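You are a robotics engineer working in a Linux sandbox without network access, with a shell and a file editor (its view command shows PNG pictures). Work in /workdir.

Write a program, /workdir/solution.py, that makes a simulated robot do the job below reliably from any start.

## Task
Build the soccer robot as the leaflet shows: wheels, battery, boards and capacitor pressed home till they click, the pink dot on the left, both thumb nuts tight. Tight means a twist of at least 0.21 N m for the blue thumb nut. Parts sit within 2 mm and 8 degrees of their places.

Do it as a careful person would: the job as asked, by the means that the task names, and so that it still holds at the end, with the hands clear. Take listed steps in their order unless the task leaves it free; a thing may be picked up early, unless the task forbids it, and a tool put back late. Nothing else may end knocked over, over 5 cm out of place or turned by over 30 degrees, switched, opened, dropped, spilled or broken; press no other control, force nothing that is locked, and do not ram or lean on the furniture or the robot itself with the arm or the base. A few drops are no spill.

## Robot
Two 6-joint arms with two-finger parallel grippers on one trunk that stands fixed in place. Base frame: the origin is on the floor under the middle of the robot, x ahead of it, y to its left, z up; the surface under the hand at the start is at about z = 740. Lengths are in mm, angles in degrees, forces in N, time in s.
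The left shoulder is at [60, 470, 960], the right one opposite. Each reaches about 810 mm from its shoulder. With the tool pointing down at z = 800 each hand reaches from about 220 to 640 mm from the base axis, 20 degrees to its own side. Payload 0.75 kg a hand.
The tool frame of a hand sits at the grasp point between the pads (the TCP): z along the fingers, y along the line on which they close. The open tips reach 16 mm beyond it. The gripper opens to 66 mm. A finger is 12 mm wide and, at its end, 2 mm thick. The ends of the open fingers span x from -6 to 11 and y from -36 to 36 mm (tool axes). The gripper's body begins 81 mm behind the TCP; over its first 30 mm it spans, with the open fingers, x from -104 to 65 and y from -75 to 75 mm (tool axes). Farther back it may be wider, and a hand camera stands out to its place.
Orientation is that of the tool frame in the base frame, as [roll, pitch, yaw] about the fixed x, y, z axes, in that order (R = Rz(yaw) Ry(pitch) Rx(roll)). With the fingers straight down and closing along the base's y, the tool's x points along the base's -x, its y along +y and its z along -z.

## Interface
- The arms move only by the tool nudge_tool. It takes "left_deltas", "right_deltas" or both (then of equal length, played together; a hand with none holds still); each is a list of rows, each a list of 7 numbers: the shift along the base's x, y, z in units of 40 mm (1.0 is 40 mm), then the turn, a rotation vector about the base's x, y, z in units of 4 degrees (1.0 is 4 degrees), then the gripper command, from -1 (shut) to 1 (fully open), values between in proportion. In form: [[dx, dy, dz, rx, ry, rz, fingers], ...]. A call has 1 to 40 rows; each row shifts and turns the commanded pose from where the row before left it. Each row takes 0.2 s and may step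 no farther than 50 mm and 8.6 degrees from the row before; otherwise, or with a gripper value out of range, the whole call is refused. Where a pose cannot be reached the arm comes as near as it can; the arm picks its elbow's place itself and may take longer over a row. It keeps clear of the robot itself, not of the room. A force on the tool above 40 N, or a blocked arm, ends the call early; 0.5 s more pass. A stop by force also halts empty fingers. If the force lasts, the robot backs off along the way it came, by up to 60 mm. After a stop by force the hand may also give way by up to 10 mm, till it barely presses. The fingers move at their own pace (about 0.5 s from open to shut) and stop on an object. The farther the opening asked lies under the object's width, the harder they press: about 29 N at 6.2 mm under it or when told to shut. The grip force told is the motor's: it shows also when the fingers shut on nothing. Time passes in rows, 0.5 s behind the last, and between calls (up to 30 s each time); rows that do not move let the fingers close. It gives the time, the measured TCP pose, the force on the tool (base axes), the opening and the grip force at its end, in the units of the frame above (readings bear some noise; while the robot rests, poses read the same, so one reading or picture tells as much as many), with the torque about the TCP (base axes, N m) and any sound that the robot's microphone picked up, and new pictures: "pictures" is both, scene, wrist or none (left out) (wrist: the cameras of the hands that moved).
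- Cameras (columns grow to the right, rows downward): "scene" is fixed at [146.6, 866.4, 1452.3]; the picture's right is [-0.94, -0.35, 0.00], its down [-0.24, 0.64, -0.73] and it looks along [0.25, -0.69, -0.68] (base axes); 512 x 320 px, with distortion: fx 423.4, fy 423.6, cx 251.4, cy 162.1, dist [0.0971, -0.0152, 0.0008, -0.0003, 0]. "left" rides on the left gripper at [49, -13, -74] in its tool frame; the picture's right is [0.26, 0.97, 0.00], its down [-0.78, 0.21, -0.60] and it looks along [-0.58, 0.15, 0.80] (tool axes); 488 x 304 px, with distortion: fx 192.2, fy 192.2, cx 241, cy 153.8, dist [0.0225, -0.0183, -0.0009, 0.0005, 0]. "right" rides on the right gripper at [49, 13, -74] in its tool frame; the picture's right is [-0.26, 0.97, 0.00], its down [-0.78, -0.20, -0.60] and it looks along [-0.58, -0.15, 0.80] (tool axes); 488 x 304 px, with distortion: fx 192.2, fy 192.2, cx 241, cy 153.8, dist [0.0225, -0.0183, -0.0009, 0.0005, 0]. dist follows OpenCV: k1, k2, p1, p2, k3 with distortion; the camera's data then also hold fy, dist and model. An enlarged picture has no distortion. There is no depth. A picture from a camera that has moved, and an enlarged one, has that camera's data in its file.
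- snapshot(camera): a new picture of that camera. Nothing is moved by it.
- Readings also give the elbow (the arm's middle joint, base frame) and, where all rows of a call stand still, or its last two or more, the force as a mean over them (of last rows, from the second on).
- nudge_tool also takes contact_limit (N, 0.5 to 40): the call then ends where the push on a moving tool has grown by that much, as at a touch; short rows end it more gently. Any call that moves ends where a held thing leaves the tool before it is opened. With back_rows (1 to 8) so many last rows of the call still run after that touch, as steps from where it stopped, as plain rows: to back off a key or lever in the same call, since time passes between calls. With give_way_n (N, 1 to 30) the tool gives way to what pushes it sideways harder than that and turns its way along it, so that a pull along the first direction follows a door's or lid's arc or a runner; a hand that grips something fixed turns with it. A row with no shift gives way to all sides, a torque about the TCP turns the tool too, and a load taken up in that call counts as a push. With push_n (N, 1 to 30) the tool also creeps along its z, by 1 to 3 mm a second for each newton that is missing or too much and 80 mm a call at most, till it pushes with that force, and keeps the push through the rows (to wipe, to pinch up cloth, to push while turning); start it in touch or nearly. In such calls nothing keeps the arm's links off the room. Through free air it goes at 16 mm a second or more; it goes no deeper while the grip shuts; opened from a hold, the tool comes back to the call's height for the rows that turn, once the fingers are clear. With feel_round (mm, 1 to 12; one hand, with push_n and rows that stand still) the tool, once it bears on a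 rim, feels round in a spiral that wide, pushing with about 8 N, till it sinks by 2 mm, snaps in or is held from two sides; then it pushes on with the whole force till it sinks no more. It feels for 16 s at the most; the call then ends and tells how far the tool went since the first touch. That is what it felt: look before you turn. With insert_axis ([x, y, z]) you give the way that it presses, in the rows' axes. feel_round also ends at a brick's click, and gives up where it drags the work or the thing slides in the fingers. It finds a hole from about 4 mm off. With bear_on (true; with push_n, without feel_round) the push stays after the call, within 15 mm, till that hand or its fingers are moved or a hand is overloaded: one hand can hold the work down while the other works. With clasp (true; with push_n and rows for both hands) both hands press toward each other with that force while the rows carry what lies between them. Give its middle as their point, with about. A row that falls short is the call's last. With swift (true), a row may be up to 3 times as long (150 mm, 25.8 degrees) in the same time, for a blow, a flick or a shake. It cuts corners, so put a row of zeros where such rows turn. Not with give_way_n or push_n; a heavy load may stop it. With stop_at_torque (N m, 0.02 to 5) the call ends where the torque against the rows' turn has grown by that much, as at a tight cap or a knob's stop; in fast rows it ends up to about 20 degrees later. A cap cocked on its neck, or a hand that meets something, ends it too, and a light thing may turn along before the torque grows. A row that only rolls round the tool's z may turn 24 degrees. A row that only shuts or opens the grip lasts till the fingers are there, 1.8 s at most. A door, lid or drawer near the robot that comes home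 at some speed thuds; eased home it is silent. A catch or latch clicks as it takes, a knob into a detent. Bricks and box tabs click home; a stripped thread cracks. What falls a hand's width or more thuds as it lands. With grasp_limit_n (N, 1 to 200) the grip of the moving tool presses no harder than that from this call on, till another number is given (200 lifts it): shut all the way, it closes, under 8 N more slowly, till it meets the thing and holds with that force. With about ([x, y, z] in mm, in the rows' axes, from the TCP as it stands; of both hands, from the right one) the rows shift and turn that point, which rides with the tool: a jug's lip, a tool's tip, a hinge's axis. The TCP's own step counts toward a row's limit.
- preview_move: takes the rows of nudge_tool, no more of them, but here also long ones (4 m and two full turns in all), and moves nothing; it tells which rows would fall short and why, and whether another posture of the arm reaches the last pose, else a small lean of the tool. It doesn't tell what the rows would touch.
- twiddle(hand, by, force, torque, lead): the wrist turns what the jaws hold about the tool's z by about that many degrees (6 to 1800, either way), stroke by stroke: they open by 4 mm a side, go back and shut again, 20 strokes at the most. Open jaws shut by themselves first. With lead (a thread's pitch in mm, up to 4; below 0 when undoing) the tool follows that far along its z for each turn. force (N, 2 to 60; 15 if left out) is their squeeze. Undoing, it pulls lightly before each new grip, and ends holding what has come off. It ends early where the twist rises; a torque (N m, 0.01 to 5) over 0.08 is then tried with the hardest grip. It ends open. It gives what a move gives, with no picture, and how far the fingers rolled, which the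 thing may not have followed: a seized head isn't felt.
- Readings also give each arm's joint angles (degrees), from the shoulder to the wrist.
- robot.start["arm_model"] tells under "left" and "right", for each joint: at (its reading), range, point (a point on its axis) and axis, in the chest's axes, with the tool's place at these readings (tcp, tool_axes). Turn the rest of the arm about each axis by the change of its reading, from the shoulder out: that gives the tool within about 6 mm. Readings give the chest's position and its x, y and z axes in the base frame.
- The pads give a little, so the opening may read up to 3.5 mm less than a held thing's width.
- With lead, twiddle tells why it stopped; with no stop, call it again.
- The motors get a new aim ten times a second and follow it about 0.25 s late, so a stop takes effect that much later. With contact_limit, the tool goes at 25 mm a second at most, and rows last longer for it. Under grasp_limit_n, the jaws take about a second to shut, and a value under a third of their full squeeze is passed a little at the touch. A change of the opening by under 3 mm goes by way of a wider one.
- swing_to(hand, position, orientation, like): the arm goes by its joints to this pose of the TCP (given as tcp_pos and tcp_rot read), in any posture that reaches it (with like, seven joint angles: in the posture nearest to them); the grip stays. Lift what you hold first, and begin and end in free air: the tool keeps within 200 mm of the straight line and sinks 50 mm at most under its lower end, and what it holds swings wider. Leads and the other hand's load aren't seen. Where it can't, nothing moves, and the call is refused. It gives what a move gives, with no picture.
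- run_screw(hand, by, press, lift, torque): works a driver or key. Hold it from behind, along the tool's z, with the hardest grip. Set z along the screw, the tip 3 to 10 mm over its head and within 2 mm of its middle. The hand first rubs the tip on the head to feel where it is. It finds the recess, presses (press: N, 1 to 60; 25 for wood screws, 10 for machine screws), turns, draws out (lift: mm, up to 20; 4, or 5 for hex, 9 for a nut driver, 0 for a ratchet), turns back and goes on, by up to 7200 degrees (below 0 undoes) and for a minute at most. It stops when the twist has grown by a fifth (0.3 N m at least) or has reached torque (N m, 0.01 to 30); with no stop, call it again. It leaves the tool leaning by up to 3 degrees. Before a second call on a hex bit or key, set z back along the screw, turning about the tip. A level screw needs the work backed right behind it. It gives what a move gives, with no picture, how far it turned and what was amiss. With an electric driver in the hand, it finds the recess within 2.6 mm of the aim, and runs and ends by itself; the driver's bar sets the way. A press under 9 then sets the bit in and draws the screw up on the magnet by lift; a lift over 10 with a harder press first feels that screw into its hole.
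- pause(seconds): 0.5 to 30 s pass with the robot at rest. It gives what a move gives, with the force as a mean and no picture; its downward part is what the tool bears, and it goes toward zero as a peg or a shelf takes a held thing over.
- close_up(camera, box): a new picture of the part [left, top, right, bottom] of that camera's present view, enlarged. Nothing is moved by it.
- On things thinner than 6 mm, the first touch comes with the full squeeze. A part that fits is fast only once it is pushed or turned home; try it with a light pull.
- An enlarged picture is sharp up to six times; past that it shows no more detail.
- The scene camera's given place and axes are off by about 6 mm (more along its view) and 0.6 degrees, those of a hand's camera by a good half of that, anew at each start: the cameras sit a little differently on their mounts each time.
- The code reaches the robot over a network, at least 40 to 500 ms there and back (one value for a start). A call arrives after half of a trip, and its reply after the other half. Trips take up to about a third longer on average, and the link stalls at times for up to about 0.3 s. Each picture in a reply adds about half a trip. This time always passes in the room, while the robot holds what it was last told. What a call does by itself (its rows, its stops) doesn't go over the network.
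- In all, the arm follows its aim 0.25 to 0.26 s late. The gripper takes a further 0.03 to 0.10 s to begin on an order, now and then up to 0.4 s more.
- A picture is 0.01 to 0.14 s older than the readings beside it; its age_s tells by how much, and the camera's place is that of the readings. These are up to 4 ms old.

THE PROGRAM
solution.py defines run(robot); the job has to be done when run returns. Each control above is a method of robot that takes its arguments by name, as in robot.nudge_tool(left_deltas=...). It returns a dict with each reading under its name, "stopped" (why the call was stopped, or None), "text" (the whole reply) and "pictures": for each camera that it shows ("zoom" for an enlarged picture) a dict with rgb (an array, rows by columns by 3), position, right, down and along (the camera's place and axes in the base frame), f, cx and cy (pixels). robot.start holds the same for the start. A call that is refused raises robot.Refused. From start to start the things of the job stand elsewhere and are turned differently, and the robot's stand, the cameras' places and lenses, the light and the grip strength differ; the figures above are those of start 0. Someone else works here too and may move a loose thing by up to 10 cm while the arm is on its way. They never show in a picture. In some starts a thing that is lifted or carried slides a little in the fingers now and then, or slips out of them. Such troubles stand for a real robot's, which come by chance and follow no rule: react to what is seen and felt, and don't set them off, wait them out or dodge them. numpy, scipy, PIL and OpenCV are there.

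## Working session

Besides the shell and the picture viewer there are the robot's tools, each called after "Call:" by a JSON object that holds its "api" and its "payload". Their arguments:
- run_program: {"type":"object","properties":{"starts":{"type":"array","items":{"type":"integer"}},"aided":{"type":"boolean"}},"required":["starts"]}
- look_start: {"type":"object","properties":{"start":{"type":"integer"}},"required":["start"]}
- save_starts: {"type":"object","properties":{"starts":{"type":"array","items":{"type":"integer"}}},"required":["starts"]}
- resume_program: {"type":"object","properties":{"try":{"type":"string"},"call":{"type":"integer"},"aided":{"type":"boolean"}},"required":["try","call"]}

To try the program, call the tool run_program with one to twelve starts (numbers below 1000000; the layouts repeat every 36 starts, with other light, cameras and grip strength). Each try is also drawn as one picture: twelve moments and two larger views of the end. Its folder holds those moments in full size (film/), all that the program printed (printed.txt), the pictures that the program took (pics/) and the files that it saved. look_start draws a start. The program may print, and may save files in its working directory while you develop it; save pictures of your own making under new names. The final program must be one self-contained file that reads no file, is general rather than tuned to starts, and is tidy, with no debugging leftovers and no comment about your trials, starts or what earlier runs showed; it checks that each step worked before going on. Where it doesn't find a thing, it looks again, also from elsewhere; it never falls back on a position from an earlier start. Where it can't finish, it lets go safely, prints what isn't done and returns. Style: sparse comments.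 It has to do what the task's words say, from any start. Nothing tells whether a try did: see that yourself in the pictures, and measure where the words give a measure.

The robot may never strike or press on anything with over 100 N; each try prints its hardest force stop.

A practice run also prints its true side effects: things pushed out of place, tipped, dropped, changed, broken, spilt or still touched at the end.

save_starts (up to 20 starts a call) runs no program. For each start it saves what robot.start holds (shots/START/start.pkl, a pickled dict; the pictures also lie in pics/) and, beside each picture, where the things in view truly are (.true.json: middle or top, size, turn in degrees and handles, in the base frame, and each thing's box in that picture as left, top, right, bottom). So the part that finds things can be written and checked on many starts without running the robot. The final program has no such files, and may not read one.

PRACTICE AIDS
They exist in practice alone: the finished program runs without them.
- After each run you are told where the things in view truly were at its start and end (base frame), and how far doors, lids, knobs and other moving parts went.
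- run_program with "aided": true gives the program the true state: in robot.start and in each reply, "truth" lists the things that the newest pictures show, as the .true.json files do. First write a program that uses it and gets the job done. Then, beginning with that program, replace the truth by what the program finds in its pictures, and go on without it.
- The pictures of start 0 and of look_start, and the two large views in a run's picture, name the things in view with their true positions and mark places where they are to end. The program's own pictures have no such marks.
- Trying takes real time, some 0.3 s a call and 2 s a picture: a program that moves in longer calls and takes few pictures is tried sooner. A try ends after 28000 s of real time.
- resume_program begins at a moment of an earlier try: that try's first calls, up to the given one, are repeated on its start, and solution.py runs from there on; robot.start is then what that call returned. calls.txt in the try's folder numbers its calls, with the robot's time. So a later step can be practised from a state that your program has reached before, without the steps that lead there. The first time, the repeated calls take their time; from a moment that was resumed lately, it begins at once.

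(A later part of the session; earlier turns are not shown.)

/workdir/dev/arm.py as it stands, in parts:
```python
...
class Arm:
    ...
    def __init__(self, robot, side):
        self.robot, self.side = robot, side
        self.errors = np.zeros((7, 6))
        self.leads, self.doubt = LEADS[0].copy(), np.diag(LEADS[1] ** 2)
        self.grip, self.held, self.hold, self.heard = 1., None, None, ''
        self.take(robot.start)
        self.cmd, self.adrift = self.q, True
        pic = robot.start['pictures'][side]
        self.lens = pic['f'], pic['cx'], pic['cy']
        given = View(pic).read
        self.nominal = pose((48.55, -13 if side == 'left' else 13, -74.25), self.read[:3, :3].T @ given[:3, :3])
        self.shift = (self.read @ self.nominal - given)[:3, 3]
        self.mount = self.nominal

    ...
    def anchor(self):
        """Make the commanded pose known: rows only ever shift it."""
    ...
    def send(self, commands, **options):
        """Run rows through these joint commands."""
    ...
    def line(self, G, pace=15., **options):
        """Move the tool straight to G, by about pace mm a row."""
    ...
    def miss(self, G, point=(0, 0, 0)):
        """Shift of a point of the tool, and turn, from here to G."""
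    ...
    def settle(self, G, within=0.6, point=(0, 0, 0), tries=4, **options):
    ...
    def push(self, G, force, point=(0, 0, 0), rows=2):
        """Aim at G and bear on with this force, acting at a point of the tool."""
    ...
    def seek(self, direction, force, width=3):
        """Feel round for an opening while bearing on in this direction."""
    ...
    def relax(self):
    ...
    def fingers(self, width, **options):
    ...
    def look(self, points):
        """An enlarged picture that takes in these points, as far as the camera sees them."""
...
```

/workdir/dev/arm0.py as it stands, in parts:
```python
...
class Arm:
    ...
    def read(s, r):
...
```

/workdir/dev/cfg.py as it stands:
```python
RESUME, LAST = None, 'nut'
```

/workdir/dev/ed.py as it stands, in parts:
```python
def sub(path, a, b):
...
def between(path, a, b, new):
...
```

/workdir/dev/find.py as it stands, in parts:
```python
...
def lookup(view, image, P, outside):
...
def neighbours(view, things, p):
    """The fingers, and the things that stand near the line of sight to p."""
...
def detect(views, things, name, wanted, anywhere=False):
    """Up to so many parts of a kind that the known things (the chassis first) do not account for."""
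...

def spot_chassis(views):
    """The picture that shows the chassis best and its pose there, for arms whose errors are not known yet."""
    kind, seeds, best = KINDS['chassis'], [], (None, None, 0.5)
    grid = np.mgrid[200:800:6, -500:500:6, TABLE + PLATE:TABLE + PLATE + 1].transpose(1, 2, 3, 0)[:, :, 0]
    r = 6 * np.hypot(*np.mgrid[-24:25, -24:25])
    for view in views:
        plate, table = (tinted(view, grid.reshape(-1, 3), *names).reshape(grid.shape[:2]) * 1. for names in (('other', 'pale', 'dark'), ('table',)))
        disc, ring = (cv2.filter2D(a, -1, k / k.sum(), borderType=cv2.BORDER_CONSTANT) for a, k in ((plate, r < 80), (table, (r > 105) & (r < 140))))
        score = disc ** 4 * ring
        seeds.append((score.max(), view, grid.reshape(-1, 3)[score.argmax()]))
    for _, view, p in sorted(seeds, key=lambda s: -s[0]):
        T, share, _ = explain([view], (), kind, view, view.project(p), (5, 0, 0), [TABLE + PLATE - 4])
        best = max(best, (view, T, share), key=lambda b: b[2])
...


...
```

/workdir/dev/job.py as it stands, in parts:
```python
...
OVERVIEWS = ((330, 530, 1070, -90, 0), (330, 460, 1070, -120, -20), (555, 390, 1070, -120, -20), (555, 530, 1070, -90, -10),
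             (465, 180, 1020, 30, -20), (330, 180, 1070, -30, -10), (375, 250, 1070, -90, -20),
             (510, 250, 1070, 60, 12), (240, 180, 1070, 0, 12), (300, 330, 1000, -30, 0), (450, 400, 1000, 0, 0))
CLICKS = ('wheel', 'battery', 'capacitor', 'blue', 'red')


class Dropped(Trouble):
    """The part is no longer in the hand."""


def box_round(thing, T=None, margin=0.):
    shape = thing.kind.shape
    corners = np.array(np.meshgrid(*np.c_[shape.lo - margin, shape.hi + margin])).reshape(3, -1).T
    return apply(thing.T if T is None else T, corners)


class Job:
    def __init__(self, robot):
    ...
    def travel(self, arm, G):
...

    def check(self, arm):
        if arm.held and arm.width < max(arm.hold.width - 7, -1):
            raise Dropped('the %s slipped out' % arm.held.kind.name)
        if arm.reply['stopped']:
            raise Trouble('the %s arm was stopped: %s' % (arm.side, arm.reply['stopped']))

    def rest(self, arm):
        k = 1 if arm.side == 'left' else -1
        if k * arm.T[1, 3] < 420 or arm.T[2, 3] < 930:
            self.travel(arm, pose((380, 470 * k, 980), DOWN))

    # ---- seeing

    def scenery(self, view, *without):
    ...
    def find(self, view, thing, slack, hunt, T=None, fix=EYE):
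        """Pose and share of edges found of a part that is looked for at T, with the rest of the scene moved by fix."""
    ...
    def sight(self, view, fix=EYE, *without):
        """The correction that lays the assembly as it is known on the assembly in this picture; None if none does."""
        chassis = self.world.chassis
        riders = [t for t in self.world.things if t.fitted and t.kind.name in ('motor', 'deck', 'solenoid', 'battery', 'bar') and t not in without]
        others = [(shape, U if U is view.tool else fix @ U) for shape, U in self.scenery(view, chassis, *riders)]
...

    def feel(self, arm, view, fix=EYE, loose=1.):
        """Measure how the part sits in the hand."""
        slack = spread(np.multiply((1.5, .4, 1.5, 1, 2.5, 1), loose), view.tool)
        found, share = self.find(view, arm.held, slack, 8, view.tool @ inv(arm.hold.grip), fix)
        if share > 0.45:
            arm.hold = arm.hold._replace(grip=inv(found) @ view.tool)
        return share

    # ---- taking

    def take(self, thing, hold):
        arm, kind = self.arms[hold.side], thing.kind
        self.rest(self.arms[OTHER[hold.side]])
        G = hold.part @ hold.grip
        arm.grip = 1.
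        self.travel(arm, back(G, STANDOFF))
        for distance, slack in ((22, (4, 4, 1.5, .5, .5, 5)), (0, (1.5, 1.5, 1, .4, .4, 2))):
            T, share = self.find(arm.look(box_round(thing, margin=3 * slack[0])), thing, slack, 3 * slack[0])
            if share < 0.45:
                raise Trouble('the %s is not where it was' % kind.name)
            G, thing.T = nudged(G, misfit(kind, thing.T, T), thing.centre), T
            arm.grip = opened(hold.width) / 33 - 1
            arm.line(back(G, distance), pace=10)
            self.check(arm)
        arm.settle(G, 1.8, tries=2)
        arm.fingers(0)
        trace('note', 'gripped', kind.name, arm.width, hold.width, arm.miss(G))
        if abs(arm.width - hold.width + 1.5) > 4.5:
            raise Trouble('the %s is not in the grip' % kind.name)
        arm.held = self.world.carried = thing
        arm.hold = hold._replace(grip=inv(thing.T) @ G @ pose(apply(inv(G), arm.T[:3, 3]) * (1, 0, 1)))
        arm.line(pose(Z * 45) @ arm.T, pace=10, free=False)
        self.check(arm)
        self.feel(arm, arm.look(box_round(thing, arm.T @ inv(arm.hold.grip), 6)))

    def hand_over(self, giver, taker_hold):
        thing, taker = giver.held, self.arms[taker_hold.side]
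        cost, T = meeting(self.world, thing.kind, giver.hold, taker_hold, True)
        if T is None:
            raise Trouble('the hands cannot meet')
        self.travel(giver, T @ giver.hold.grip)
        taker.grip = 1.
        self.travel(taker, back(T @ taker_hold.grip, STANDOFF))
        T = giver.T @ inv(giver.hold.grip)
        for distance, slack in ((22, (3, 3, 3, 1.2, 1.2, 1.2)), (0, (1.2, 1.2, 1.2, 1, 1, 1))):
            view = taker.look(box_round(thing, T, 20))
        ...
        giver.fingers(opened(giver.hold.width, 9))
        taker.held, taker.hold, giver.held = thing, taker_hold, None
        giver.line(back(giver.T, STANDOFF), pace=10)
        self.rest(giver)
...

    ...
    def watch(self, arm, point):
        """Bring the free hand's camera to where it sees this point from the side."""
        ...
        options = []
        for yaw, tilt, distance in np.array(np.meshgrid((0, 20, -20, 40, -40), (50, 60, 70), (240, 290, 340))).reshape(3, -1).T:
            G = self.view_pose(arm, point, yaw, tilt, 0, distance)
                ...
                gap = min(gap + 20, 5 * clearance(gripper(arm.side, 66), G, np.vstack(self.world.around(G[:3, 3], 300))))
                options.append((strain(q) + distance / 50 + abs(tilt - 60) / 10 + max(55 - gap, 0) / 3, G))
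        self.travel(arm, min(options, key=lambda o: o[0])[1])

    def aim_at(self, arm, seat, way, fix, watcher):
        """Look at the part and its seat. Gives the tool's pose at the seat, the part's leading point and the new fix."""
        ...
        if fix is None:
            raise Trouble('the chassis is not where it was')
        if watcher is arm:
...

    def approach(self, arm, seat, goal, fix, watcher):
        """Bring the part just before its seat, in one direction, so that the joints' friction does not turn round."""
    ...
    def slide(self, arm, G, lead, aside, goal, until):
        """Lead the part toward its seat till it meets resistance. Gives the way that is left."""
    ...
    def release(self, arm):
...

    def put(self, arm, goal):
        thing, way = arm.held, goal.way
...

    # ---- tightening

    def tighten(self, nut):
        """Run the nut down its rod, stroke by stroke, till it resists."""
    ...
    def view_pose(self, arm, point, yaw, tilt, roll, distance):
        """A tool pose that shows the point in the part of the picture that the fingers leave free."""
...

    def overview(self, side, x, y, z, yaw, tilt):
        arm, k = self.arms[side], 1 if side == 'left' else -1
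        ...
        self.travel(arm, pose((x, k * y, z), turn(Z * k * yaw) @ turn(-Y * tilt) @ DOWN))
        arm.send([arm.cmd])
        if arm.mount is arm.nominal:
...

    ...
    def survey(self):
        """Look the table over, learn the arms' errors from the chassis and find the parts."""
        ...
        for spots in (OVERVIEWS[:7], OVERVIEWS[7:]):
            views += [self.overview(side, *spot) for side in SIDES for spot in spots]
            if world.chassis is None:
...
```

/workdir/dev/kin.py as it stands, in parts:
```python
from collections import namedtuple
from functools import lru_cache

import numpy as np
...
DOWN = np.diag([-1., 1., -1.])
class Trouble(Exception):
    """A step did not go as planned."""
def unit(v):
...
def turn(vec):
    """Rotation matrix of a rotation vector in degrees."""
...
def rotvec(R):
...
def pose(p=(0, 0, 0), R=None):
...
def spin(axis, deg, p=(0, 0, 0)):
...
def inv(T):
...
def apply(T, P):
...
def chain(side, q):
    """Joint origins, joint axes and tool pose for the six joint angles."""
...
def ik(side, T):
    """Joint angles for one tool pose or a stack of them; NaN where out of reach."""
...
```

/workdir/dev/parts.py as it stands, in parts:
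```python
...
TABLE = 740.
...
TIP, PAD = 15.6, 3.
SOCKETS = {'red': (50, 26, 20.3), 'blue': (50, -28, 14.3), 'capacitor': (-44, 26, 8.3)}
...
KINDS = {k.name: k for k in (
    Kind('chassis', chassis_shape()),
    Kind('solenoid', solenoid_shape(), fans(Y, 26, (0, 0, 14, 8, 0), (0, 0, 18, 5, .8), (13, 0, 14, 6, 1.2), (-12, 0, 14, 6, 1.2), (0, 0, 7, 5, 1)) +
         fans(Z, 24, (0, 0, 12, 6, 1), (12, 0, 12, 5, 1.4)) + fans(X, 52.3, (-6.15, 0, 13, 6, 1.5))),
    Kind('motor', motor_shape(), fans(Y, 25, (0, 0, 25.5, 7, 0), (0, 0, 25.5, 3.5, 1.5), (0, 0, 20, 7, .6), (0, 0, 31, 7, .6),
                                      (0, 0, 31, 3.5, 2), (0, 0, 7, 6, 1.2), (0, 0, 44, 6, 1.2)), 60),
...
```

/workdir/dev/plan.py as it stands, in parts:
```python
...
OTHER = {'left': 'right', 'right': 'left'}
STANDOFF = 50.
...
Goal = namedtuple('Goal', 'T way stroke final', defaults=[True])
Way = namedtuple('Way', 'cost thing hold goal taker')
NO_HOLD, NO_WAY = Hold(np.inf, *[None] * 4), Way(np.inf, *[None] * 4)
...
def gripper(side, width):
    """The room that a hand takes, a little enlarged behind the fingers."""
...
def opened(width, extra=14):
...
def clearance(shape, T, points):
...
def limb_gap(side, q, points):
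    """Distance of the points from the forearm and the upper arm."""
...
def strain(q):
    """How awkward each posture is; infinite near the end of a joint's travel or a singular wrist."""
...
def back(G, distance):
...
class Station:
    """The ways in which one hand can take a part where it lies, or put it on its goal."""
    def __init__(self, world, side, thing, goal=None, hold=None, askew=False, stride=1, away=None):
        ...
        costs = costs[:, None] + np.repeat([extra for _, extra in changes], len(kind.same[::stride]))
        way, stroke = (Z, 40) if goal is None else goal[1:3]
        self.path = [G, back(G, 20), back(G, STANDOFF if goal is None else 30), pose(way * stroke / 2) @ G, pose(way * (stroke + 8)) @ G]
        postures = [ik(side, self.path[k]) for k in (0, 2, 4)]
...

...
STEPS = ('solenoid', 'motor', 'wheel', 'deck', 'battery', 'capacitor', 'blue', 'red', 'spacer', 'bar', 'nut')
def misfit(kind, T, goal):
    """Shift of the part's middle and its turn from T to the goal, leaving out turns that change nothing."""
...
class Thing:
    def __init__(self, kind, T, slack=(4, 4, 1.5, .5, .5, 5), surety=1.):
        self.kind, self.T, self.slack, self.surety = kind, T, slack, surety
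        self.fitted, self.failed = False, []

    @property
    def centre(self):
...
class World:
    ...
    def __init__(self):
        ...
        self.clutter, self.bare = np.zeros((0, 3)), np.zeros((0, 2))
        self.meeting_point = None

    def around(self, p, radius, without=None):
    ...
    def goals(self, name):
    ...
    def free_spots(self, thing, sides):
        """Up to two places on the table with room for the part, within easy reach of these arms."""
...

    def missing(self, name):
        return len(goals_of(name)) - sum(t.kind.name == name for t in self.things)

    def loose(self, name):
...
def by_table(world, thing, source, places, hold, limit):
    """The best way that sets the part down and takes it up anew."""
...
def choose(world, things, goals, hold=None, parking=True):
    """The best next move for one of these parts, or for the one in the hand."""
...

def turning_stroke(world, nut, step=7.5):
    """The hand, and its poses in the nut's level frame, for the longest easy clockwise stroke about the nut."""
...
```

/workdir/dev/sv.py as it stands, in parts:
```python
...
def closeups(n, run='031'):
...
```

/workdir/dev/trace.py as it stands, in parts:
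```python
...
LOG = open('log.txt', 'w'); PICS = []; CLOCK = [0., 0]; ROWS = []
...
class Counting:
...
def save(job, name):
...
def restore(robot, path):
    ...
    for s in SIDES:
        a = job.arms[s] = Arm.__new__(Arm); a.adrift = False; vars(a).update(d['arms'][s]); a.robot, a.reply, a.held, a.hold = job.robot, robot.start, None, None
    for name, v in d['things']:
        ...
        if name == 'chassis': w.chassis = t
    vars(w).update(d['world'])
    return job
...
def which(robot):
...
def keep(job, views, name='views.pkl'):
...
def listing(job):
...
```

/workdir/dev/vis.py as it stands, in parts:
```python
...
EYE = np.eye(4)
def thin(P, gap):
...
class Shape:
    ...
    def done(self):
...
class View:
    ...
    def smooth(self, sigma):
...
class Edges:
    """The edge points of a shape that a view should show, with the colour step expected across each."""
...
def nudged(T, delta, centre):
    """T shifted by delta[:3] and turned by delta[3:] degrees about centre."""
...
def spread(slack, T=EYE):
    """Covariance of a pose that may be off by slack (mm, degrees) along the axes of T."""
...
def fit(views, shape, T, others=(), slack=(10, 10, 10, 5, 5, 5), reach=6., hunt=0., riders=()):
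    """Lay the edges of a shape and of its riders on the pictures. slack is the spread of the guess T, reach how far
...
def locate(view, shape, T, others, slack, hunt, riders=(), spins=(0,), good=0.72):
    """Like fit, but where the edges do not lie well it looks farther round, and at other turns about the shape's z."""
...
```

View /workdir/v/m.png

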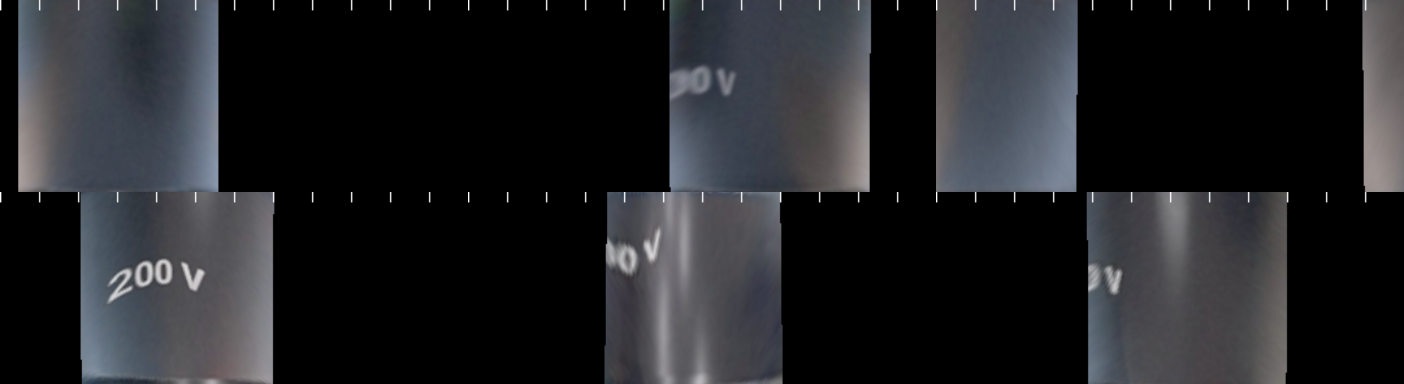

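```bash
cd /workdir; cp -r dev dev_bak1; cat > dev/x.py <<'E'
exec(open('dev/ed.py').read())
sub('kin.py', "from collections import namedtuple\n", "from collections import namedtuple\nfrom copy import copy\n")
sub('find.py', "def spot_chassis(", '''def keyed(views, things, T):
    """The capacitor's pose with its turn told by its plug and by the lettering over its key."""
    shape, turns = KINDS['capacitor'].shape, np.arange(0, 360, 3)
    label = np.mgrid[-10.9:-10:1, -5.5:5.6:0.25, 29.5:32.6:0.5].reshape(3, -1).T
    score = np.zeros(len(turns))
    for view in views:
        others = neighbours(view, things, apply(T, shape.mid))
        U, share, _ = fit([view], shape, T, others, (4, 4, 3, 1, 1, 1), 4, 6)
        U = nudged(U, np.r_[0, 0, 0, -U[:3, 2] * (rotvec(U @ inv(T)) @ U[:3, 2])], U[:3, 3])
        grey = view.smooth(0.7).mean(2)
        size = int(2 * view.f / np.linalg.norm(U[:3, 3] - view.T[:3, 3])) | 1
        ink = np.minimum(*(cv2.morphologyEx(grey, cv2.MORPH_TOPHAT, np.ones(k)) for k in ((size, size), (2 * size, 2 * size)))) > 22
        for k, a in enumerate(turns if share > 0.4 else ()):
            W = U @ spin(Z, a)
            e = Edges(view, shape, W, others)
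            if len(e.P):
                *_, offset, quality = e.search(W, 3., 1.)
                score[k] += (e.weight * (((quality > 0.2) & (np.abs(offset) < 1.6)) - 0.45))[e.P[:, 2] < 11.9].sum()
            facing = np.clip(3 * (unit(view.T[:3, 3] - apply(W, label[0])) @ -W[:3, 0] - 0.2), 0, 1)
            score[k] += facing * 60 * (lookup(view, ink, apply(W, label), False).mean() - 0.12)
    score = score + (np.roll(score, 1) + np.roll(score, -1)) / 2
    k = score.argmax()
    a, b, c = np.roll(score, 1 - k)[:3]
    trace('note', 'keyed', turns[k], b, score[np.abs((turns - turns[k] + 180) % 360 - 180) > 25].max())
    return T @ spin(Z, turns[k] + 1.5 * (a - c) / min(a - 2 * b + c, -1e-6))


def spot_chassis(''')
sub('find.py', "np.minimum(*(cv2.morphologyEx(grey, cv2.MORPH_TOPHAT, np.ones(k)) for k in ((size, size), (2 * size, 2 * size)))) > 22", "cv2.morphologyEx(grey, cv2.MORPH_TOPHAT, np.ones((size, size))) > 22")

sub('plan.py', "        self.fitted, self.failed = False, []\n", "        self.fitted, self.studied, self.failed, self.exit = False, False, [], (Z, 37)\n")
sub('plan.py', "way, stroke = (Z, 40) if goal is None else goal[1:3]\n", """for failed in (h.grip for h in thing.failed if h.side == side):
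            costs[(np.abs(self.grips - failed)[:, :3] / (9, .4, .3, 12)).max((1, 2)) < 1] += 5
        way, stroke = thing.exit if goal is None else goal[1:3]
""")
sub('plan.py', "def turning_stroke(", '''def finished(world, *names):
    """The world as it will be with the parts of these kinds in their places."""
    future = copy(world)
    future.things = world.things + [Thing(KINDS[name], goal.T) for name in names for goal in world.goals(name)]
    return future


def aside(world, thing):
    """The best way to set a part down where it is clear of the growing robot."""
    future = finished(world, 'motor', 'wheel', 'deck')
    places = [Station(finished(world), s, thing, goal) for goal in world.goals(thing.kind.name) for s in SIDES]
    ways = (by_table(future, thing, Station(world, s, thing, askew=True), places, None, np.inf) for s in SIDES)
    return min(ways, key=lambda w: w.cost)


def hemmed_in(world):
    """The parts that the growing robot would run into or put out of reach."""
    future = finished(world, 'motor', 'wheel', 'deck')
    future.things = [t for t in future.things if t.fitted or t not in world.things or t.kind.name not in STEPS[:4]]
    lanes = cKDTree(np.vstack([apply(pose(g.way * d) @ g.T, KINDS['wheel'].points) for g in world.goals('wheel') for d in (0, 15, 30, 45)]))
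    near = [t for name in ('battery', 'capacitor', 'spacer', 'nut') for t in world.loose(name) if np.linalg.norm(t.centre - world.chassis.centre) < 230]
    return [t for t in near if lanes.query(apply(t.T, t.kind.points))[0].min() < 5 or choose(future, [t], world.goals(t.kind.name)).cost > 20]


def turning_stroke(''')
sub('plan.py', "Station(finished(world), s, thing, goal)", "Station(world, s, thing, goal)")
sub('plan.py', "        self.meeting_point = None\n", "        self.meeting_point, self.last_seen = None, {}\n")
sub('plan.py', "    def missing(self, name):", """    def lose(self, thing, p):
        self.things.remove(thing)
        self.last_seen[thing.kind.name], self.carried = p, None

    def missing(self, name):""")

between('job.py', "CLICKS = (", "def box_round", '''CLICKS = ('wheel', 'battery', 'capacitor', 'blue', 'red')
# Pressing on these before they are home would tip the chassis; they are let sink into their cradles.
CRADLED = ('solenoid', 'motor')


class Lost(Trouble):
    """The part is not in the hand, or not where it was."""


class Shifted(Trouble):
    """The chassis is not where it was."""


''')
between('job.py', "    def check(self, arm):", "    def rest(", '''    def check(self, arm):
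        stopped, thing = arm.reply['stopped'], arm.held
        if thing and (arm.width < max(arm.hold.width - 9, 0.4 * arm.hold.width - 1.5) or 'left the tool' in str(stopped) and arm.width < arm.hold.width - 1):
            self.drop(arm)
        if stopped:
            raise Trouble('the %s arm was stopped: %s' % (arm.side, stopped))

    def drop(self, arm):
        thing, arm.held = arm.held, None
        self.world.lose(thing, arm.T[:3, 3])
        raise Lost('the %s slipped out' % thing.kind.name)

''')
between('job.py', "    def feel(self", "    def hand_over(", '''    def feel(self, arm, view, fix=EYE, loose=1.):
        """Measure how the part sits in the hand."""
        slack, best = spread(np.multiply((1.5, .4, 1.5, 1, 2.5, 1), loose), view.tool), (None, 0.45)
        for swung in (0, 10, -10, 22, -22, 38, -38):
            T = nudged(view.tool @ inv(arm.hold.grip), np.r_[0, 0, 0, swung * view.tool[:3, 1]], apply(view.tool, (PAD, 0, TIP - 4)))
            found, share = self.find(view, arm.held, slack, 8, T, fix)
            if share > best[1] + 0.08 * (swung != 0):
                best = found, share
            if best[1] > 0.6:
                break
        if best[0] is not None:
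            arm.hold = arm.hold._replace(grip=inv(best[0]) @ view.tool)
        elif arm.width < 1:
            self.drop(arm)

    def viewpoints(self, point, tilts, distance):
        """Arm, tool pose and direction of view for the easy poses from which a free hand sees this point."""
        points = thin(np.vstack(self.world.around(point, 500)), 8)
        for arm in (a for a in self.arms.values() if not a.held):
            for yaw, tilt, roll in np.array(np.meshgrid(range(-120, 121, 20), tilts, (0, 60, -60))).reshape(3, -1).T:
                G = self.view_pose(arm, point, yaw, tilt, roll, distance)
                q, eye = ik(arm.side, G), (G @ arm.camera)[:3, 3]
                if strain(q) < 4 and G[2, 3] > TABLE + 60 and clearance(gripper(arm.side, 66), G, points) > 11 and limb_gap(arm.side, q, points) > 15:
                    way, along = unit(point - eye), (point - points) @ unit(point - eye)
                    blocked = ((np.linalg.norm(np.cross(points - point, way), axis=1) < 14) & (along > 35)).sum()
                    yield strain(q) / 3 + abs(roll) / 90 + min(blocked, 12) / 3, arm, G, way

    def glances(self, point, radius, tilts, distance, count):
        """Close pictures of a place from directions as different as can be had."""
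        options, ways = list(self.viewpoints(point, tilts, distance)), []
        while options and len(ways) < count:
            _, arm, G, way = min(options, key=lambda o: o[0] + 6 * max([o[3] @ w for w in ways], default=0))
            options = [o for o in options if o[3] @ way < 0.94]
            try:
                self.rest(self.arms[OTHER[arm.side]])
                arm.grip = 1.
                self.travel(arm, G)
            except Lost:
                raise
            except Trouble:
                continue
            ways.append(way)
            arm.send([arm.cmd])
            yield arm.look(point + radius * np.vstack([np.eye(3), -np.eye(3)]))

    def study(self, thing):
        """Take a closer look at a part whose pose is in doubt."""
        world, name = self.world, thing.kind.name
        views = list(self.glances(thing.centre, thing.kind.shape.radius + 14, (30, 45, 60), 230, 4 if name == 'capacitor' else 3))
        others = [t for t in world.things if t is not thing]
        found = [t for t in detect(views, others, name, 1, thing.centre[2] > TABLE + 42) if np.linalg.norm(t.centre - thing.centre) < 30]
        trace('note', 'studied', name, len(views), *[(round(t.surety, 2), misfit(t.kind, thing.T, t.T)) for t in found])
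        if not found and len(views) > 1:
            world.lose(thing, thing.centre)
            raise Lost('the %s is not where it was' % name)
        if found:
            thing.T, thing.slack = found[0].T, found[0].slack
        if name == 'capacitor':
            thing.T, thing.slack = keyed(views, others, thing.T), (*thing.slack[:5], 1 if thing.T[2, 2] > 0.9 else 4)
        thing.studied = True

    def search(self, name):
        """Look for missing parts of a kind, first round where one was last known."""
        world, views = self.world, []
        near = np.r_[world.last_seen.get(name, world.chassis.centre)[:2], TABLE]

        def remoteness(option):
            p = apply(inv(overview_pose(*option) @ self.arms[option[0]].camera), near)
            return np.linalg.norm(p) + 500 * np.linalg.norm(np.maximum(np.abs(p[:2] / max(p[2], 1) - (0, -0.5)) - (0.9, 0.15), 0))
        for side, spot in sorted(((side, spot) for side in SIDES for spot in OVERVIEWS), key=remoteness):
            views.append(self.overview(side, spot))
            found = detect(views[-8:], world.things, name, world.missing(name), True) if len(views) > 1 else []
            found = [t for t in found if t.surety > 0.7 - 0.025 * len(views)]
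            if found:
                trace('note', 'refound', name, len(views), *[(t.centre, round(t.surety, 2), t.T[2, :3]) for t in found])
                world.things += found
                return

    def relocate(self):
        """Find the chassis anew, with all that is on it."""
        world, chassis = self.world, self.world.chassis
        built = [t for t in world.things if t.fitted]
        for arm in self.arms.values():
            self.rest(arm)
        for view in self.glances(chassis.centre, 125, (20, 35), 290, 3):
            riders = [(t.kind.shape, inv(chassis.T) @ t.T) for t in built if t.kind.name in LANDMARKS]
            T, share, _ = locate(view, chassis.kind.shape, chassis.T, self.scenery(view, *built), (8, 8, 4, 3, 3, 4), 35, riders, (0, 8, -8, 16, -16))
            trace('note', 'relocated', share, misfit(chassis.kind, chassis.T, T))
            if share > 0.6:
                move = T @ inv(chassis.T)
                for t in built:
                    t.T = move @ t.T
                return

    # ---- taking

    def take(self, thing, hold):
        arm, kind = self.arms[hold.side], thing.kind
        self.rest(self.arms[OTHER[hold.side]])
        G = hold.part @ hold.grip
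        arm.grip = 1.
        thing.failed.append(hold)
        self.travel(arm, back(G, STANDOFF))
        for distance, slack in ((22, thing.slack), (0, np.multiply(thing.slack, (.4, .4, .6, .7, .7, .4)))):
            T, share = self.find(arm.look(box_round(thing, margin=3 * slack[0])), thing, slack, 3 * slack[0])
            if share < 0.45:
                self.world.lose(thing, thing.centre)
                raise Lost('the %s is not where it was' % kind.name)
            G, thing.T = nudged(G, misfit(kind, thing.T, T), thing.centre), T
            arm.grip = opened(hold.width) / 33 - 1
            arm.line(back(G, distance), pace=10)
            self.check(arm)
        arm.settle(G, 1.8, tries=2)
        arm.fingers(0)
        trace('note', 'gripped', kind.name, arm.width, hold.width, arm.miss(G))
        if abs(arm.width - hold.width + 1.5) > 4.5:
            thing.studied, thing.surety = False, 0
            raise Trouble('the %s is not in the grip' % kind.name)
        arm.held = self.world.carried = thing
        arm.hold = hold._replace(grip=inv(thing.T) @ G @ pose(apply(inv(G), arm.T[:3, 3]) * (1, 0, 1)))
        (way, stroke), thing.exit = thing.exit, (Z, 37)
        thing.failed.pop()
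        arm.line(pose(way * (stroke + 8)) @ arm.T, pace=10, free=False)
        self.check(arm)
        self.feel(arm, arm.look(box_round(thing, arm.T @ inv(arm.hold.grip), 6)))

''')
sub('job.py', "if t.fitted and t.kind.name in ('motor', 'deck', 'solenoid', 'battery', 'bar') and", "if t.fitted and t.kind.name in LANDMARKS and")
sub('job.py', "# Pressing on these", "LANDMARKS = ('motor', 'deck', 'solenoid', 'battery', 'bar')\n# Pressing on these")
sub('job.py', """        if T is None:
            raise Trouble('the hands cannot meet')
""", """        thing.failed.append(taker_hold)
        if T is None:
            raise Trouble('the hands cannot meet')
""")
sub('job.py', """        T = giver.T @ inv(giver.hold.grip)
        for distance""", """        view = giver.look(box_round(thing, T, 10))
        view.on_table = False
        self.feel(giver, view)
        T = giver.T @ inv(giver.hold.grip)
        for distance""")
sub('job.py', "        taker.held, taker.hold, giver.held = thing, taker_hold, None\n", "        taker.held, taker.hold, giver.held = thing, thing.failed.pop(), None\n")
sub('job.py', "(0, 20, -20, 40, -40), (50, 60, 70), (240, 290, 340)", "(0, 20, -20, 40, -40), (35, 45, 55, 65), (240, 290, 340)")
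sub('job.py', "abs(tilt - 60) / 10", "abs(tilt - 45) / 10")
sub('job.py', "raise Trouble('the chassis is not where it was')", "raise Shifted('the chassis is not where it was')")
between('job.py', "    def put(self", "    # ---- tightening", '''    def insert(self, arm, seat, goal, watcher):
        """Try to bring the held part home. Tells whether it is far enough in to be let go."""
        name, way, fix = arm.held.kind.name, goal.way, EYE
        inside = goal.stroke - {'motor': 2, 'solenoid': 2, 'deck': 14, 'spacer': 14, 'bar': 12}.get(name, 4)
        arm.heard = ''
        G, lead, aside, fix = self.approach(arm, seat, goal, fix, watcher)
        for attempt in range(3):
            left = self.slide(arm, G, lead, aside, goal, 0 if name in CLICKS else 2)
            if 'snap' in arm.heard:
                return True
            if left < goal.stroke - 12 or name in CRADLED:
                return left < inside
            for sought in range(2):
                G, lead, fix = self.aim_at(arm, seat, way, fix, watcher)
                left = -arm.miss(G, lead)[:3] @ way
                trace('note', 'left', left, arm.miss(pose(way * left) @ G, lead), arm.force, arm.heard)
                if left < inside or sought:
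                    break
                arm.seek(-way, 4)
                self.check(arm)
            if 'snap' in arm.heard or left < inside or left > goal.stroke - 3:
                break
        if name not in CLICKS or left >= inside:
            return left < inside or 'snap' in arm.heard
        for force in (6, 9, 12, 15, 18, 21, 24):
            if 'snap' in arm.heard:
                return True
            arm.push(G, -way * force, lead)
            trace('note', 'push', force, arm.miss(G, lead), arm.force, arm.heard, arm.reply['stopped'])
            self.check(arm)
        arm.relax()
        return 'snap' in arm.heard or -arm.miss(self.aim_at(arm, seat, way, fix, watcher)[0], lead)[:3] @ way < 0.7

    def put(self, arm, goal):
        thing, way = arm.held, goal.way
        name = thing.kind.name
        place = min((Station(self.world, arm.side, thing, goal, arm.hold, askew).best(0) for askew in (False, True)), key=lambda h: h.cost)
        thing.failed.append(arm.hold)
        if not np.isfinite(place.cost):
            raise Trouble('the %s cannot be put on its place with this grip' % name)
        self.rest(self.arms[OTHER[arm.side]])
        self.travel(arm, pose(way * (goal.stroke + 32)) @ place.part @ arm.hold.grip)
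        if not goal.final:
            self.feel(arm, arm.look(box_round(thing, arm.T @ inv(arm.hold.grip), 8)))
            G = place.part @ arm.hold.grip
            arm.line(pose(way * goal.stroke) @ G, pace=8)
            self.slide(arm, G, np.zeros(3), np.zeros(3), goal, -3)
            thing.T, thing.slack, thing.failed = place.part, (4, 4, 1.5, .5, .5, 5), []
            return self.release(arm)
        above = pose(way * (goal.stroke + 20)) @ place.part
        arm.line(above @ arm.hold.grip, pace=8)
        watcher = self.arms[OTHER[arm.side]] if name == 'deck' else arm
        if watcher is not arm:
            self.watch(watcher, self.world.chassis.centre + 10 * Z)
        arm.way_out = way, apply(above, thing.kind.shape.mid)
        for twist in (0, 4, -4, 8, -8) if name == 'capacitor' else (0, 0, 0):
            if self.insert(arm, place.part @ spin(Z, twist), goal, watcher):
                break
            self.withdraw(arm)
        else:
            raise Trouble('the %s does not go in' % name)
        snapped, arm.way_out = 'snap' in arm.heard, None
        thing.T, thing.fitted = goal.T, True
        self.release(arm)
        self.verify(thing, goal, watcher, snapped)

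    def withdraw(self, arm):
        """Draw the held part straight back out of its seat."""
        way, clear = arm.way_out
        if arm.adrift:
            arm.relax()
        gap = (clear - apply(arm.T @ inv(arm.hold.grip), arm.held.kind.shape.mid)) @ way
        arm.line(pose(way * max(gap, 2)) @ arm.T, pace=6, free=False)
        self.check(arm)
        if arm.adrift:
            arm.anchor()

    def offset(self, view, thing):
        """Where this picture shows a fitted part and the share of its edges found; None if it does not tell."""
        fix = self.sight(view, EYE, thing)
        if fix is not None:
            T, share = self.find(view, thing, (2, 2, 3, 3, 3, 3), 10, fix @ thing.T, fix)
            trace('note', 'after', '%.2f' % share, misfit(thing.kind, thing.T, inv(fix) @ T))
            return inv(fix) @ T, share

    def verify(self, thing, goal, watcher, snapped):
        """Make sure that the part has stayed in its place; if not, count it as loose again."""
        name, seen = thing.kind.name, []
        for view in chain_of([watcher.look(box_round(thing, margin=35))], self.glances(thing.centre, thing.kind.shape.radius + 45, (35, 55), 240, 2)):
            T, share = self.offset(view, thing) or (None, 0)
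            if share > 0.5:
                off = misfit(thing.kind, thing.T, T)
                if np.linalg.norm(off[:3] * (1, 1, 0.3 if name == 'nut' else 1)) < 1.6 + snapped and np.linalg.norm(off[3:]) < 5 + 3 * snapped:
                    thing.T = T if name == 'nut' else thing.T
                    return
                seen.append((share, T))
        if snapped and len(seen) < 2:
            return
        thing.fitted = False
        if not seen:
            self.world.lose(thing, thing.centre)
            raise Lost('the %s is not in its place' % name)
        thing.T, thing.slack, thing.exit = max(seen, key=lambda s: s[0])[1], (2, 2, 2, 2, 2, 2), (goal.way, goal.stroke + 12)
        raise Trouble('the %s does not sit in its place' % name)

    # ---- getting on

    def recover(self, trouble):
        """Bring the hands back into free air after a step has failed."""
        trace('note', 'TROUBLE', trouble)
        for arm in sorted(self.arms.values(), key=lambda a: a.held is not None):
            try:
                if arm.held and arm.way_out:
                    self.withdraw(arm)
                elif not arm.held and (arm.grip < 1 or arm.reply['stopped']):
                    arm.relax()
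                    arm.fingers(opened(max(arm.width, 33 * arm.grip + 25), 8), grasp_limit_n=200)
                    arm.line(back(arm.T, 35), pace=8, free=False)
                    arm.grip = 1.
                    arm.line(pose(Z * 20) @ back(arm.T, 10), free=False)
            except Trouble:
                arm.anchor()
            arm.way_out = None
        if isinstance(trouble, Shifted):
            self.relocate()

    def next_way(self, name):
        world = self.world
        arm = next((a for a in self.arms.values() if a.held), None)
        if arm:
            way = choose(world, [arm.held], world.goals(arm.held.kind.name), arm.hold)
            return way if way.thing else set_down(world, arm.held, arm.hold)
        if not world.loose(name):
            self.search(name)
        if not world.loose(name):
            raise Missing('the %s is nowhere to be seen' % name)
        for thing in world.loose(name):
            if not thing.studied and (name in SOCKETS or thing.surety < 0.62):
                self.study(thing)
        way = choose(world, world.loose(name), world.goals(name))
        if way.thing:
            return way
        wanted = np.array([t.centre for t in world.loose(name)] + [g.T[:3, 3] for g in world.goals(name)])
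        for thing in sorted((t for t in world.things if not t.fitted), key=lambda t: np.linalg.norm(wanted - t.centre, axis=1).min())[:4]:
            way = aside(world, thing)
            if way.thing:
                return way
        raise Missing('there is no way to fit the %s' % name)

    def carry_out(self, way):
        trace('note', 'WAY', way.thing.kind.name, way.hold.side, way.cost, way.goal and way.goal.final, way.taker and way.taker.side, way.hold.grip[:3, 2:].T.ravel())
        arm = self.arms[way.hold.side]
        if not arm.held:
            self.take(way.thing, way.hold)
            if way.goal and not way.goal.final:
                self.put(arm, way.goal)
        elif way.taker:
            self.hand_over(arm, way.taker)
        else:
            self.put(arm, way.goal)

    def persist(self, step, done, tries):
        """Repeat a step, recovering from what goes wrong in it, till it is done."""
        trouble = Trouble('it takes too many tries')
        for _ in range(tries):
            try:
                if done():
                    return
                step()
            except Missing:
                raise
            except (Trouble, self.robot.Refused) as error:
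                trouble = error
                try:
                    self.recover(error)
                except (Trouble, self.robot.Refused):
                    continue
        if not done():
            raise trouble

    def fit_one(self, name):
        wanted = len(self.world.goals(name)) - 1
        before = [t for t in self.world.things if t.fitted]
        self.persist(lambda: self.carry_out(self.next_way(name)), lambda: len(self.world.goals(name)) <= wanted, 20)
        return next(t for t in self.world.things if t.fitted and t not in before)

    def make_room(self):
        for thing in hemmed_in(self.world):
            was = thing.centre

            def step():
                way = self.next_way(thing.kind.name) if thing is self.world.carried else aside(self.world, thing)
                self.carry_out(set_down(self.world, thing, way.hold) if thing is self.world.carried else way)
            trace('note', 'HEMMED', thing.kind.name, was)

''')
between('job.py', "    def make_room(self):", "    # ---- tightening", '''    def make_room(self):
        """Set aside the parts that the growing robot would run into or hem in."""
        world, todo = self.world, hemmed_in(self.world)
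        trace('note', 'HEMMED', *[(t.kind.name, t.centre) for t in todo])

        def step():
            arm = next((a for a in self.arms.values() if a.held), None)
            way = set_down(world, arm.held, arm.hold) if arm else aside(world, todo.pop())
            if way.thing:
                self.carry_out(way)
        self.persist(step, lambda: not todo and not world.carried, 4 + len(todo))

''')
sub('job.py', "class Shifted(", '''class Missing(Trouble):
    """Trying again cannot help."""


class Shifted(''')
sub('job.py', "def box_round(", '''def overview_pose(side, spot):
    x, y, z, yaw, tilt = spot
    k = 1 if side == 'left' else -1
    return pose((x, k * y, z), turn(Z * k * yaw) @ turn(-Y * tilt) @ DOWN)


def box_round(''')
between('job.py', "    def overview(self", "        arm.send([arm.cmd])", '''    def overview(self, side, spot):
        arm = self.arms[side]
        self.rest(self.arms[OTHER[side]])
        arm.grip = 1.
        self.travel(arm, overview_pose(side, spot))
''')
sub('job.py', "self.overview(side, *spot) for", "self.overview(side, spot) for")
sub('job.py', "chain_of(", "itertools.chain(")
sub('kin.py', "from collections import namedtuple\n", "import itertools\nfrom collections import namedtuple\n")
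sub('arm.py', "self.grip, self.held, self.hold, self.heard = 1., None, None, ''", "self.grip, self.held, self.hold, self.way_out, self.heard = 1., None, None, None, ''")
sub('plan.py', "def hemmed_in(", '''def set_down(world, thing, hold):
    """The easiest way to put the held part on the table, however it then lies."""
    ways = [NO_WAY]
    for spot in finished(world, 'motor', 'wheel').free_spots(thing, [hold.side]):
        for rest, yaw in itertools.product(thing.kind.rests, range(0, 360, 30)):
            goal = Goal(spin(Z, yaw, spot) @ rest, Z, 10, False)
            cost = Station(world, hold.side, thing, goal, hold, stride=1 + len(thing.kind.same) // 25).best(0).cost
            ways.append(Way(cost + 3 * (rest[2, 2] < 0.9), thing, hold, goal, None))
    best = min(ways, key=lambda w: w.cost)
    if best.thing is None:
        raise Trouble('there is no place to put the %s down' % thing.kind.name)
    return best


def hemmed_in(''')
sub('trace.py', "a.adrift = False; vars", "a.adrift = False; a.way_out = None; vars")
sub('trace.py', "    vars(w).update(d['world'])", "    vars(w).update(d['world']); w.last_seen = d['world'].get('last_seen', {})")
E
./py dev/x.py; cat > dev/t7.py <<'E'
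def nut_truth(job):
    r = job.robot.snapshot(camera='scene')
    return [(t['centre'], t['yaw']) for t in r.get('truth', []) if 'nut' in t['name'] and t['centre'][2] > 800]
def run(robot):
    try:
        n = which(robot)
        if RESUME: job = restore(robot, RESUME)
        else:
            job = Job(Counting(robot)); views = job.survey(); save(job, 'survey'); keep(job, views); listing(job); job.make_room()
        steps = PLANS[n].split() if n in PLANS and not RESUME else [n for n in STEPS[:STEPS.index(LAST) + 1] for _ in job.world.goals(n)]
        for name in steps:
            thing = job.fit_one(name); save(job, name)
            if name == 'nut': job.tighten(thing)
    except Exception:
        traceback.print_exc(file=LOG); print(traceback.format_exc()[-100:])
    LOG.flush(); pickle.dump(ROWS, open('rows.pkl', 'wb'))
PLANS = {108: 'deck spacer spacer bar nut nut', 144: 'deck spacer spacer bar nut nut'}
E
sed -i 's/truth.py stub.py cfg.py/cfg.py/' go; ./go nut; cat > dev/x.py <<'E'
exec(open('dev/sv.py').read())
def trace(*a): print(*a)
A, TA = closeups(4); B, TB = closeups(2); K = KINDS['capacitor']
for V, T in ((A, TA), (B, TB)):
    for name, ks in (('capacitor', (0,1,2)), ('blue', (3,4)), ('red', (5,6))):
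        t0 = time.time(); th = [t for t in T if t.kind.name == name][0]; others = [t for t in T if t is not th]; v = [V[k] for k in ks]
        f = detect(v, others, name, 1); print(name, [(t.surety, t.centre, rotvec(t.T)) for t in f], time.time() - t0)
        if name == 'capacitor': print(rotvec(keyed(v, others, f[0].T if f else th.T)), time.time() - t0)
E
./py dev/x.py | grep -v seed
```

```text
capacitor [] 1.808544635772705
note keyed 51 38.42993206556966 2.8854464275719414
[-0.52 -0.29 50.12] 3.1512668132781982
blue [(np.float64(0.7782292557741659), array([ 399.06, -222.69,  767.22]), array([0.42, 0.74, 0.76]))] 0.8139505386352539
red [(np.float64(0.7430006086427267), array([ 397.59, -147.9 ,  768.35]), array([-0.27,  0.76,  0.6 ]))] 1.6967720985412598
capacitor [(np.float64(0.5705770141480296), array([ 363.57, -352.78,  750.61]), array([-71.96,  67.76,  72.09]))] 1.8149476051330566
note keyed 306 97.72999539240355 16.275000000000006
[-88.14  24.68  30.22] 3.3857598304748535
blue [(np.float64(0.9406672297297298), array([ 385.91, -332.25,  768.21]), array([-0.  ,  0.89, -0.03]))] 0.9193129539489746
red [(np.float64(0.8288631514782079), array([ 386.9 , -256.84,  767.88]), array([0.26, 1.1 , 0.34]))] 0.8872396945953369
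```

```bash
cd /workdir; ls; wc -l dev/*.py; cat mk go lg py
```

```text
__pycache__
dev
dev_bak1
go
lg
mk
pics
py
runs
shots
solution.py
start0
v
     5 dev/a2.py
    12 dev/a3.py
   268 dev/arm.py
    50 dev/arm0.py
    48 dev/b1.py
    59 dev/base.py
    27 dev/c1.py
    19 dev/c2.py
    22 dev/c3.py
    25 dev/c4.py
    20 dev/c5.py
     1 dev/cfg.py
    28 dev/d1.py
    22 dev/d2.py
     6 dev/ed.py
    30 dev/feas.py
    10 dev/feas2.py
   256 dev/find.py
   690 dev/job.py
    94 dev/kin.py
    14 dev/lay.py
    34 dev/m2.py
    36 dev/m_chassis.py
    47 dev/m_deck.py
    91 dev/m_parts.py
    23 dev/m_wheel.py
    17 dev/mont.py
   260 dev/parts.py
   463 dev/plan.py
    17 dev/rect.py
    11 dev/s1.py
     9 dev/s2.py
     6 dev/s3.py
    19 dev/s4.py
    38 dev/s5.py
    17 dev/s6.py
    26 dev/s7.py
     5 dev/s8.py
    17 dev/show.py
    13 dev/stub.py
    23 dev/sv.py
    35 dev/t1.py
    18 dev/t2.py
    27 dev/t3.py
    45 dev/t4.py
    42 dev/t5.py
    38 dev/t6.py
    17 dev/t7.py
    20 dev/t8.py
    14 dev/t9.py
    66 dev/tools.py
    66 dev/trace.py
    10 dev/truth.py
   370 dev/vis.py
     8 dev/x.py
  3654 total
#!/bin/bash
cd /workdir/dev; cat kin.py vis.py parts.py arm.py plan.py $(ls find.py 2>/dev/null) job.py trace.py "$@" > ../solution.py; python3 -m py_compile ../solution.py
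#!/bin/bash
# go LAST [RUN CALL]
cd /workdir; if [ -n "$2" ]; then R="'$(ls -d /workdir/runs/$2*)/s$(printf %04d $3).pkl'"; else R=None; fi
echo "RESUME, LAST = $R, '$1'" > dev/cfg.py; ./mk cfg.py t7.py
#!/bin/bash
# lg RUN [pattern to drop]
cd /workdir; grep -v "${2:-sight\|find\|calib}" runs/$1*/log.txt | tr -s ' ' | sed 's/\[ /[/g; s/-0\. /0 /g; s/0\. /0 /g' | cut -c1-${W:-170}
#!/bin/bash
export OMP_NUM_THREADS=1 OPENBLAS_NUM_THREADS=1; exec python3 "$@"
```

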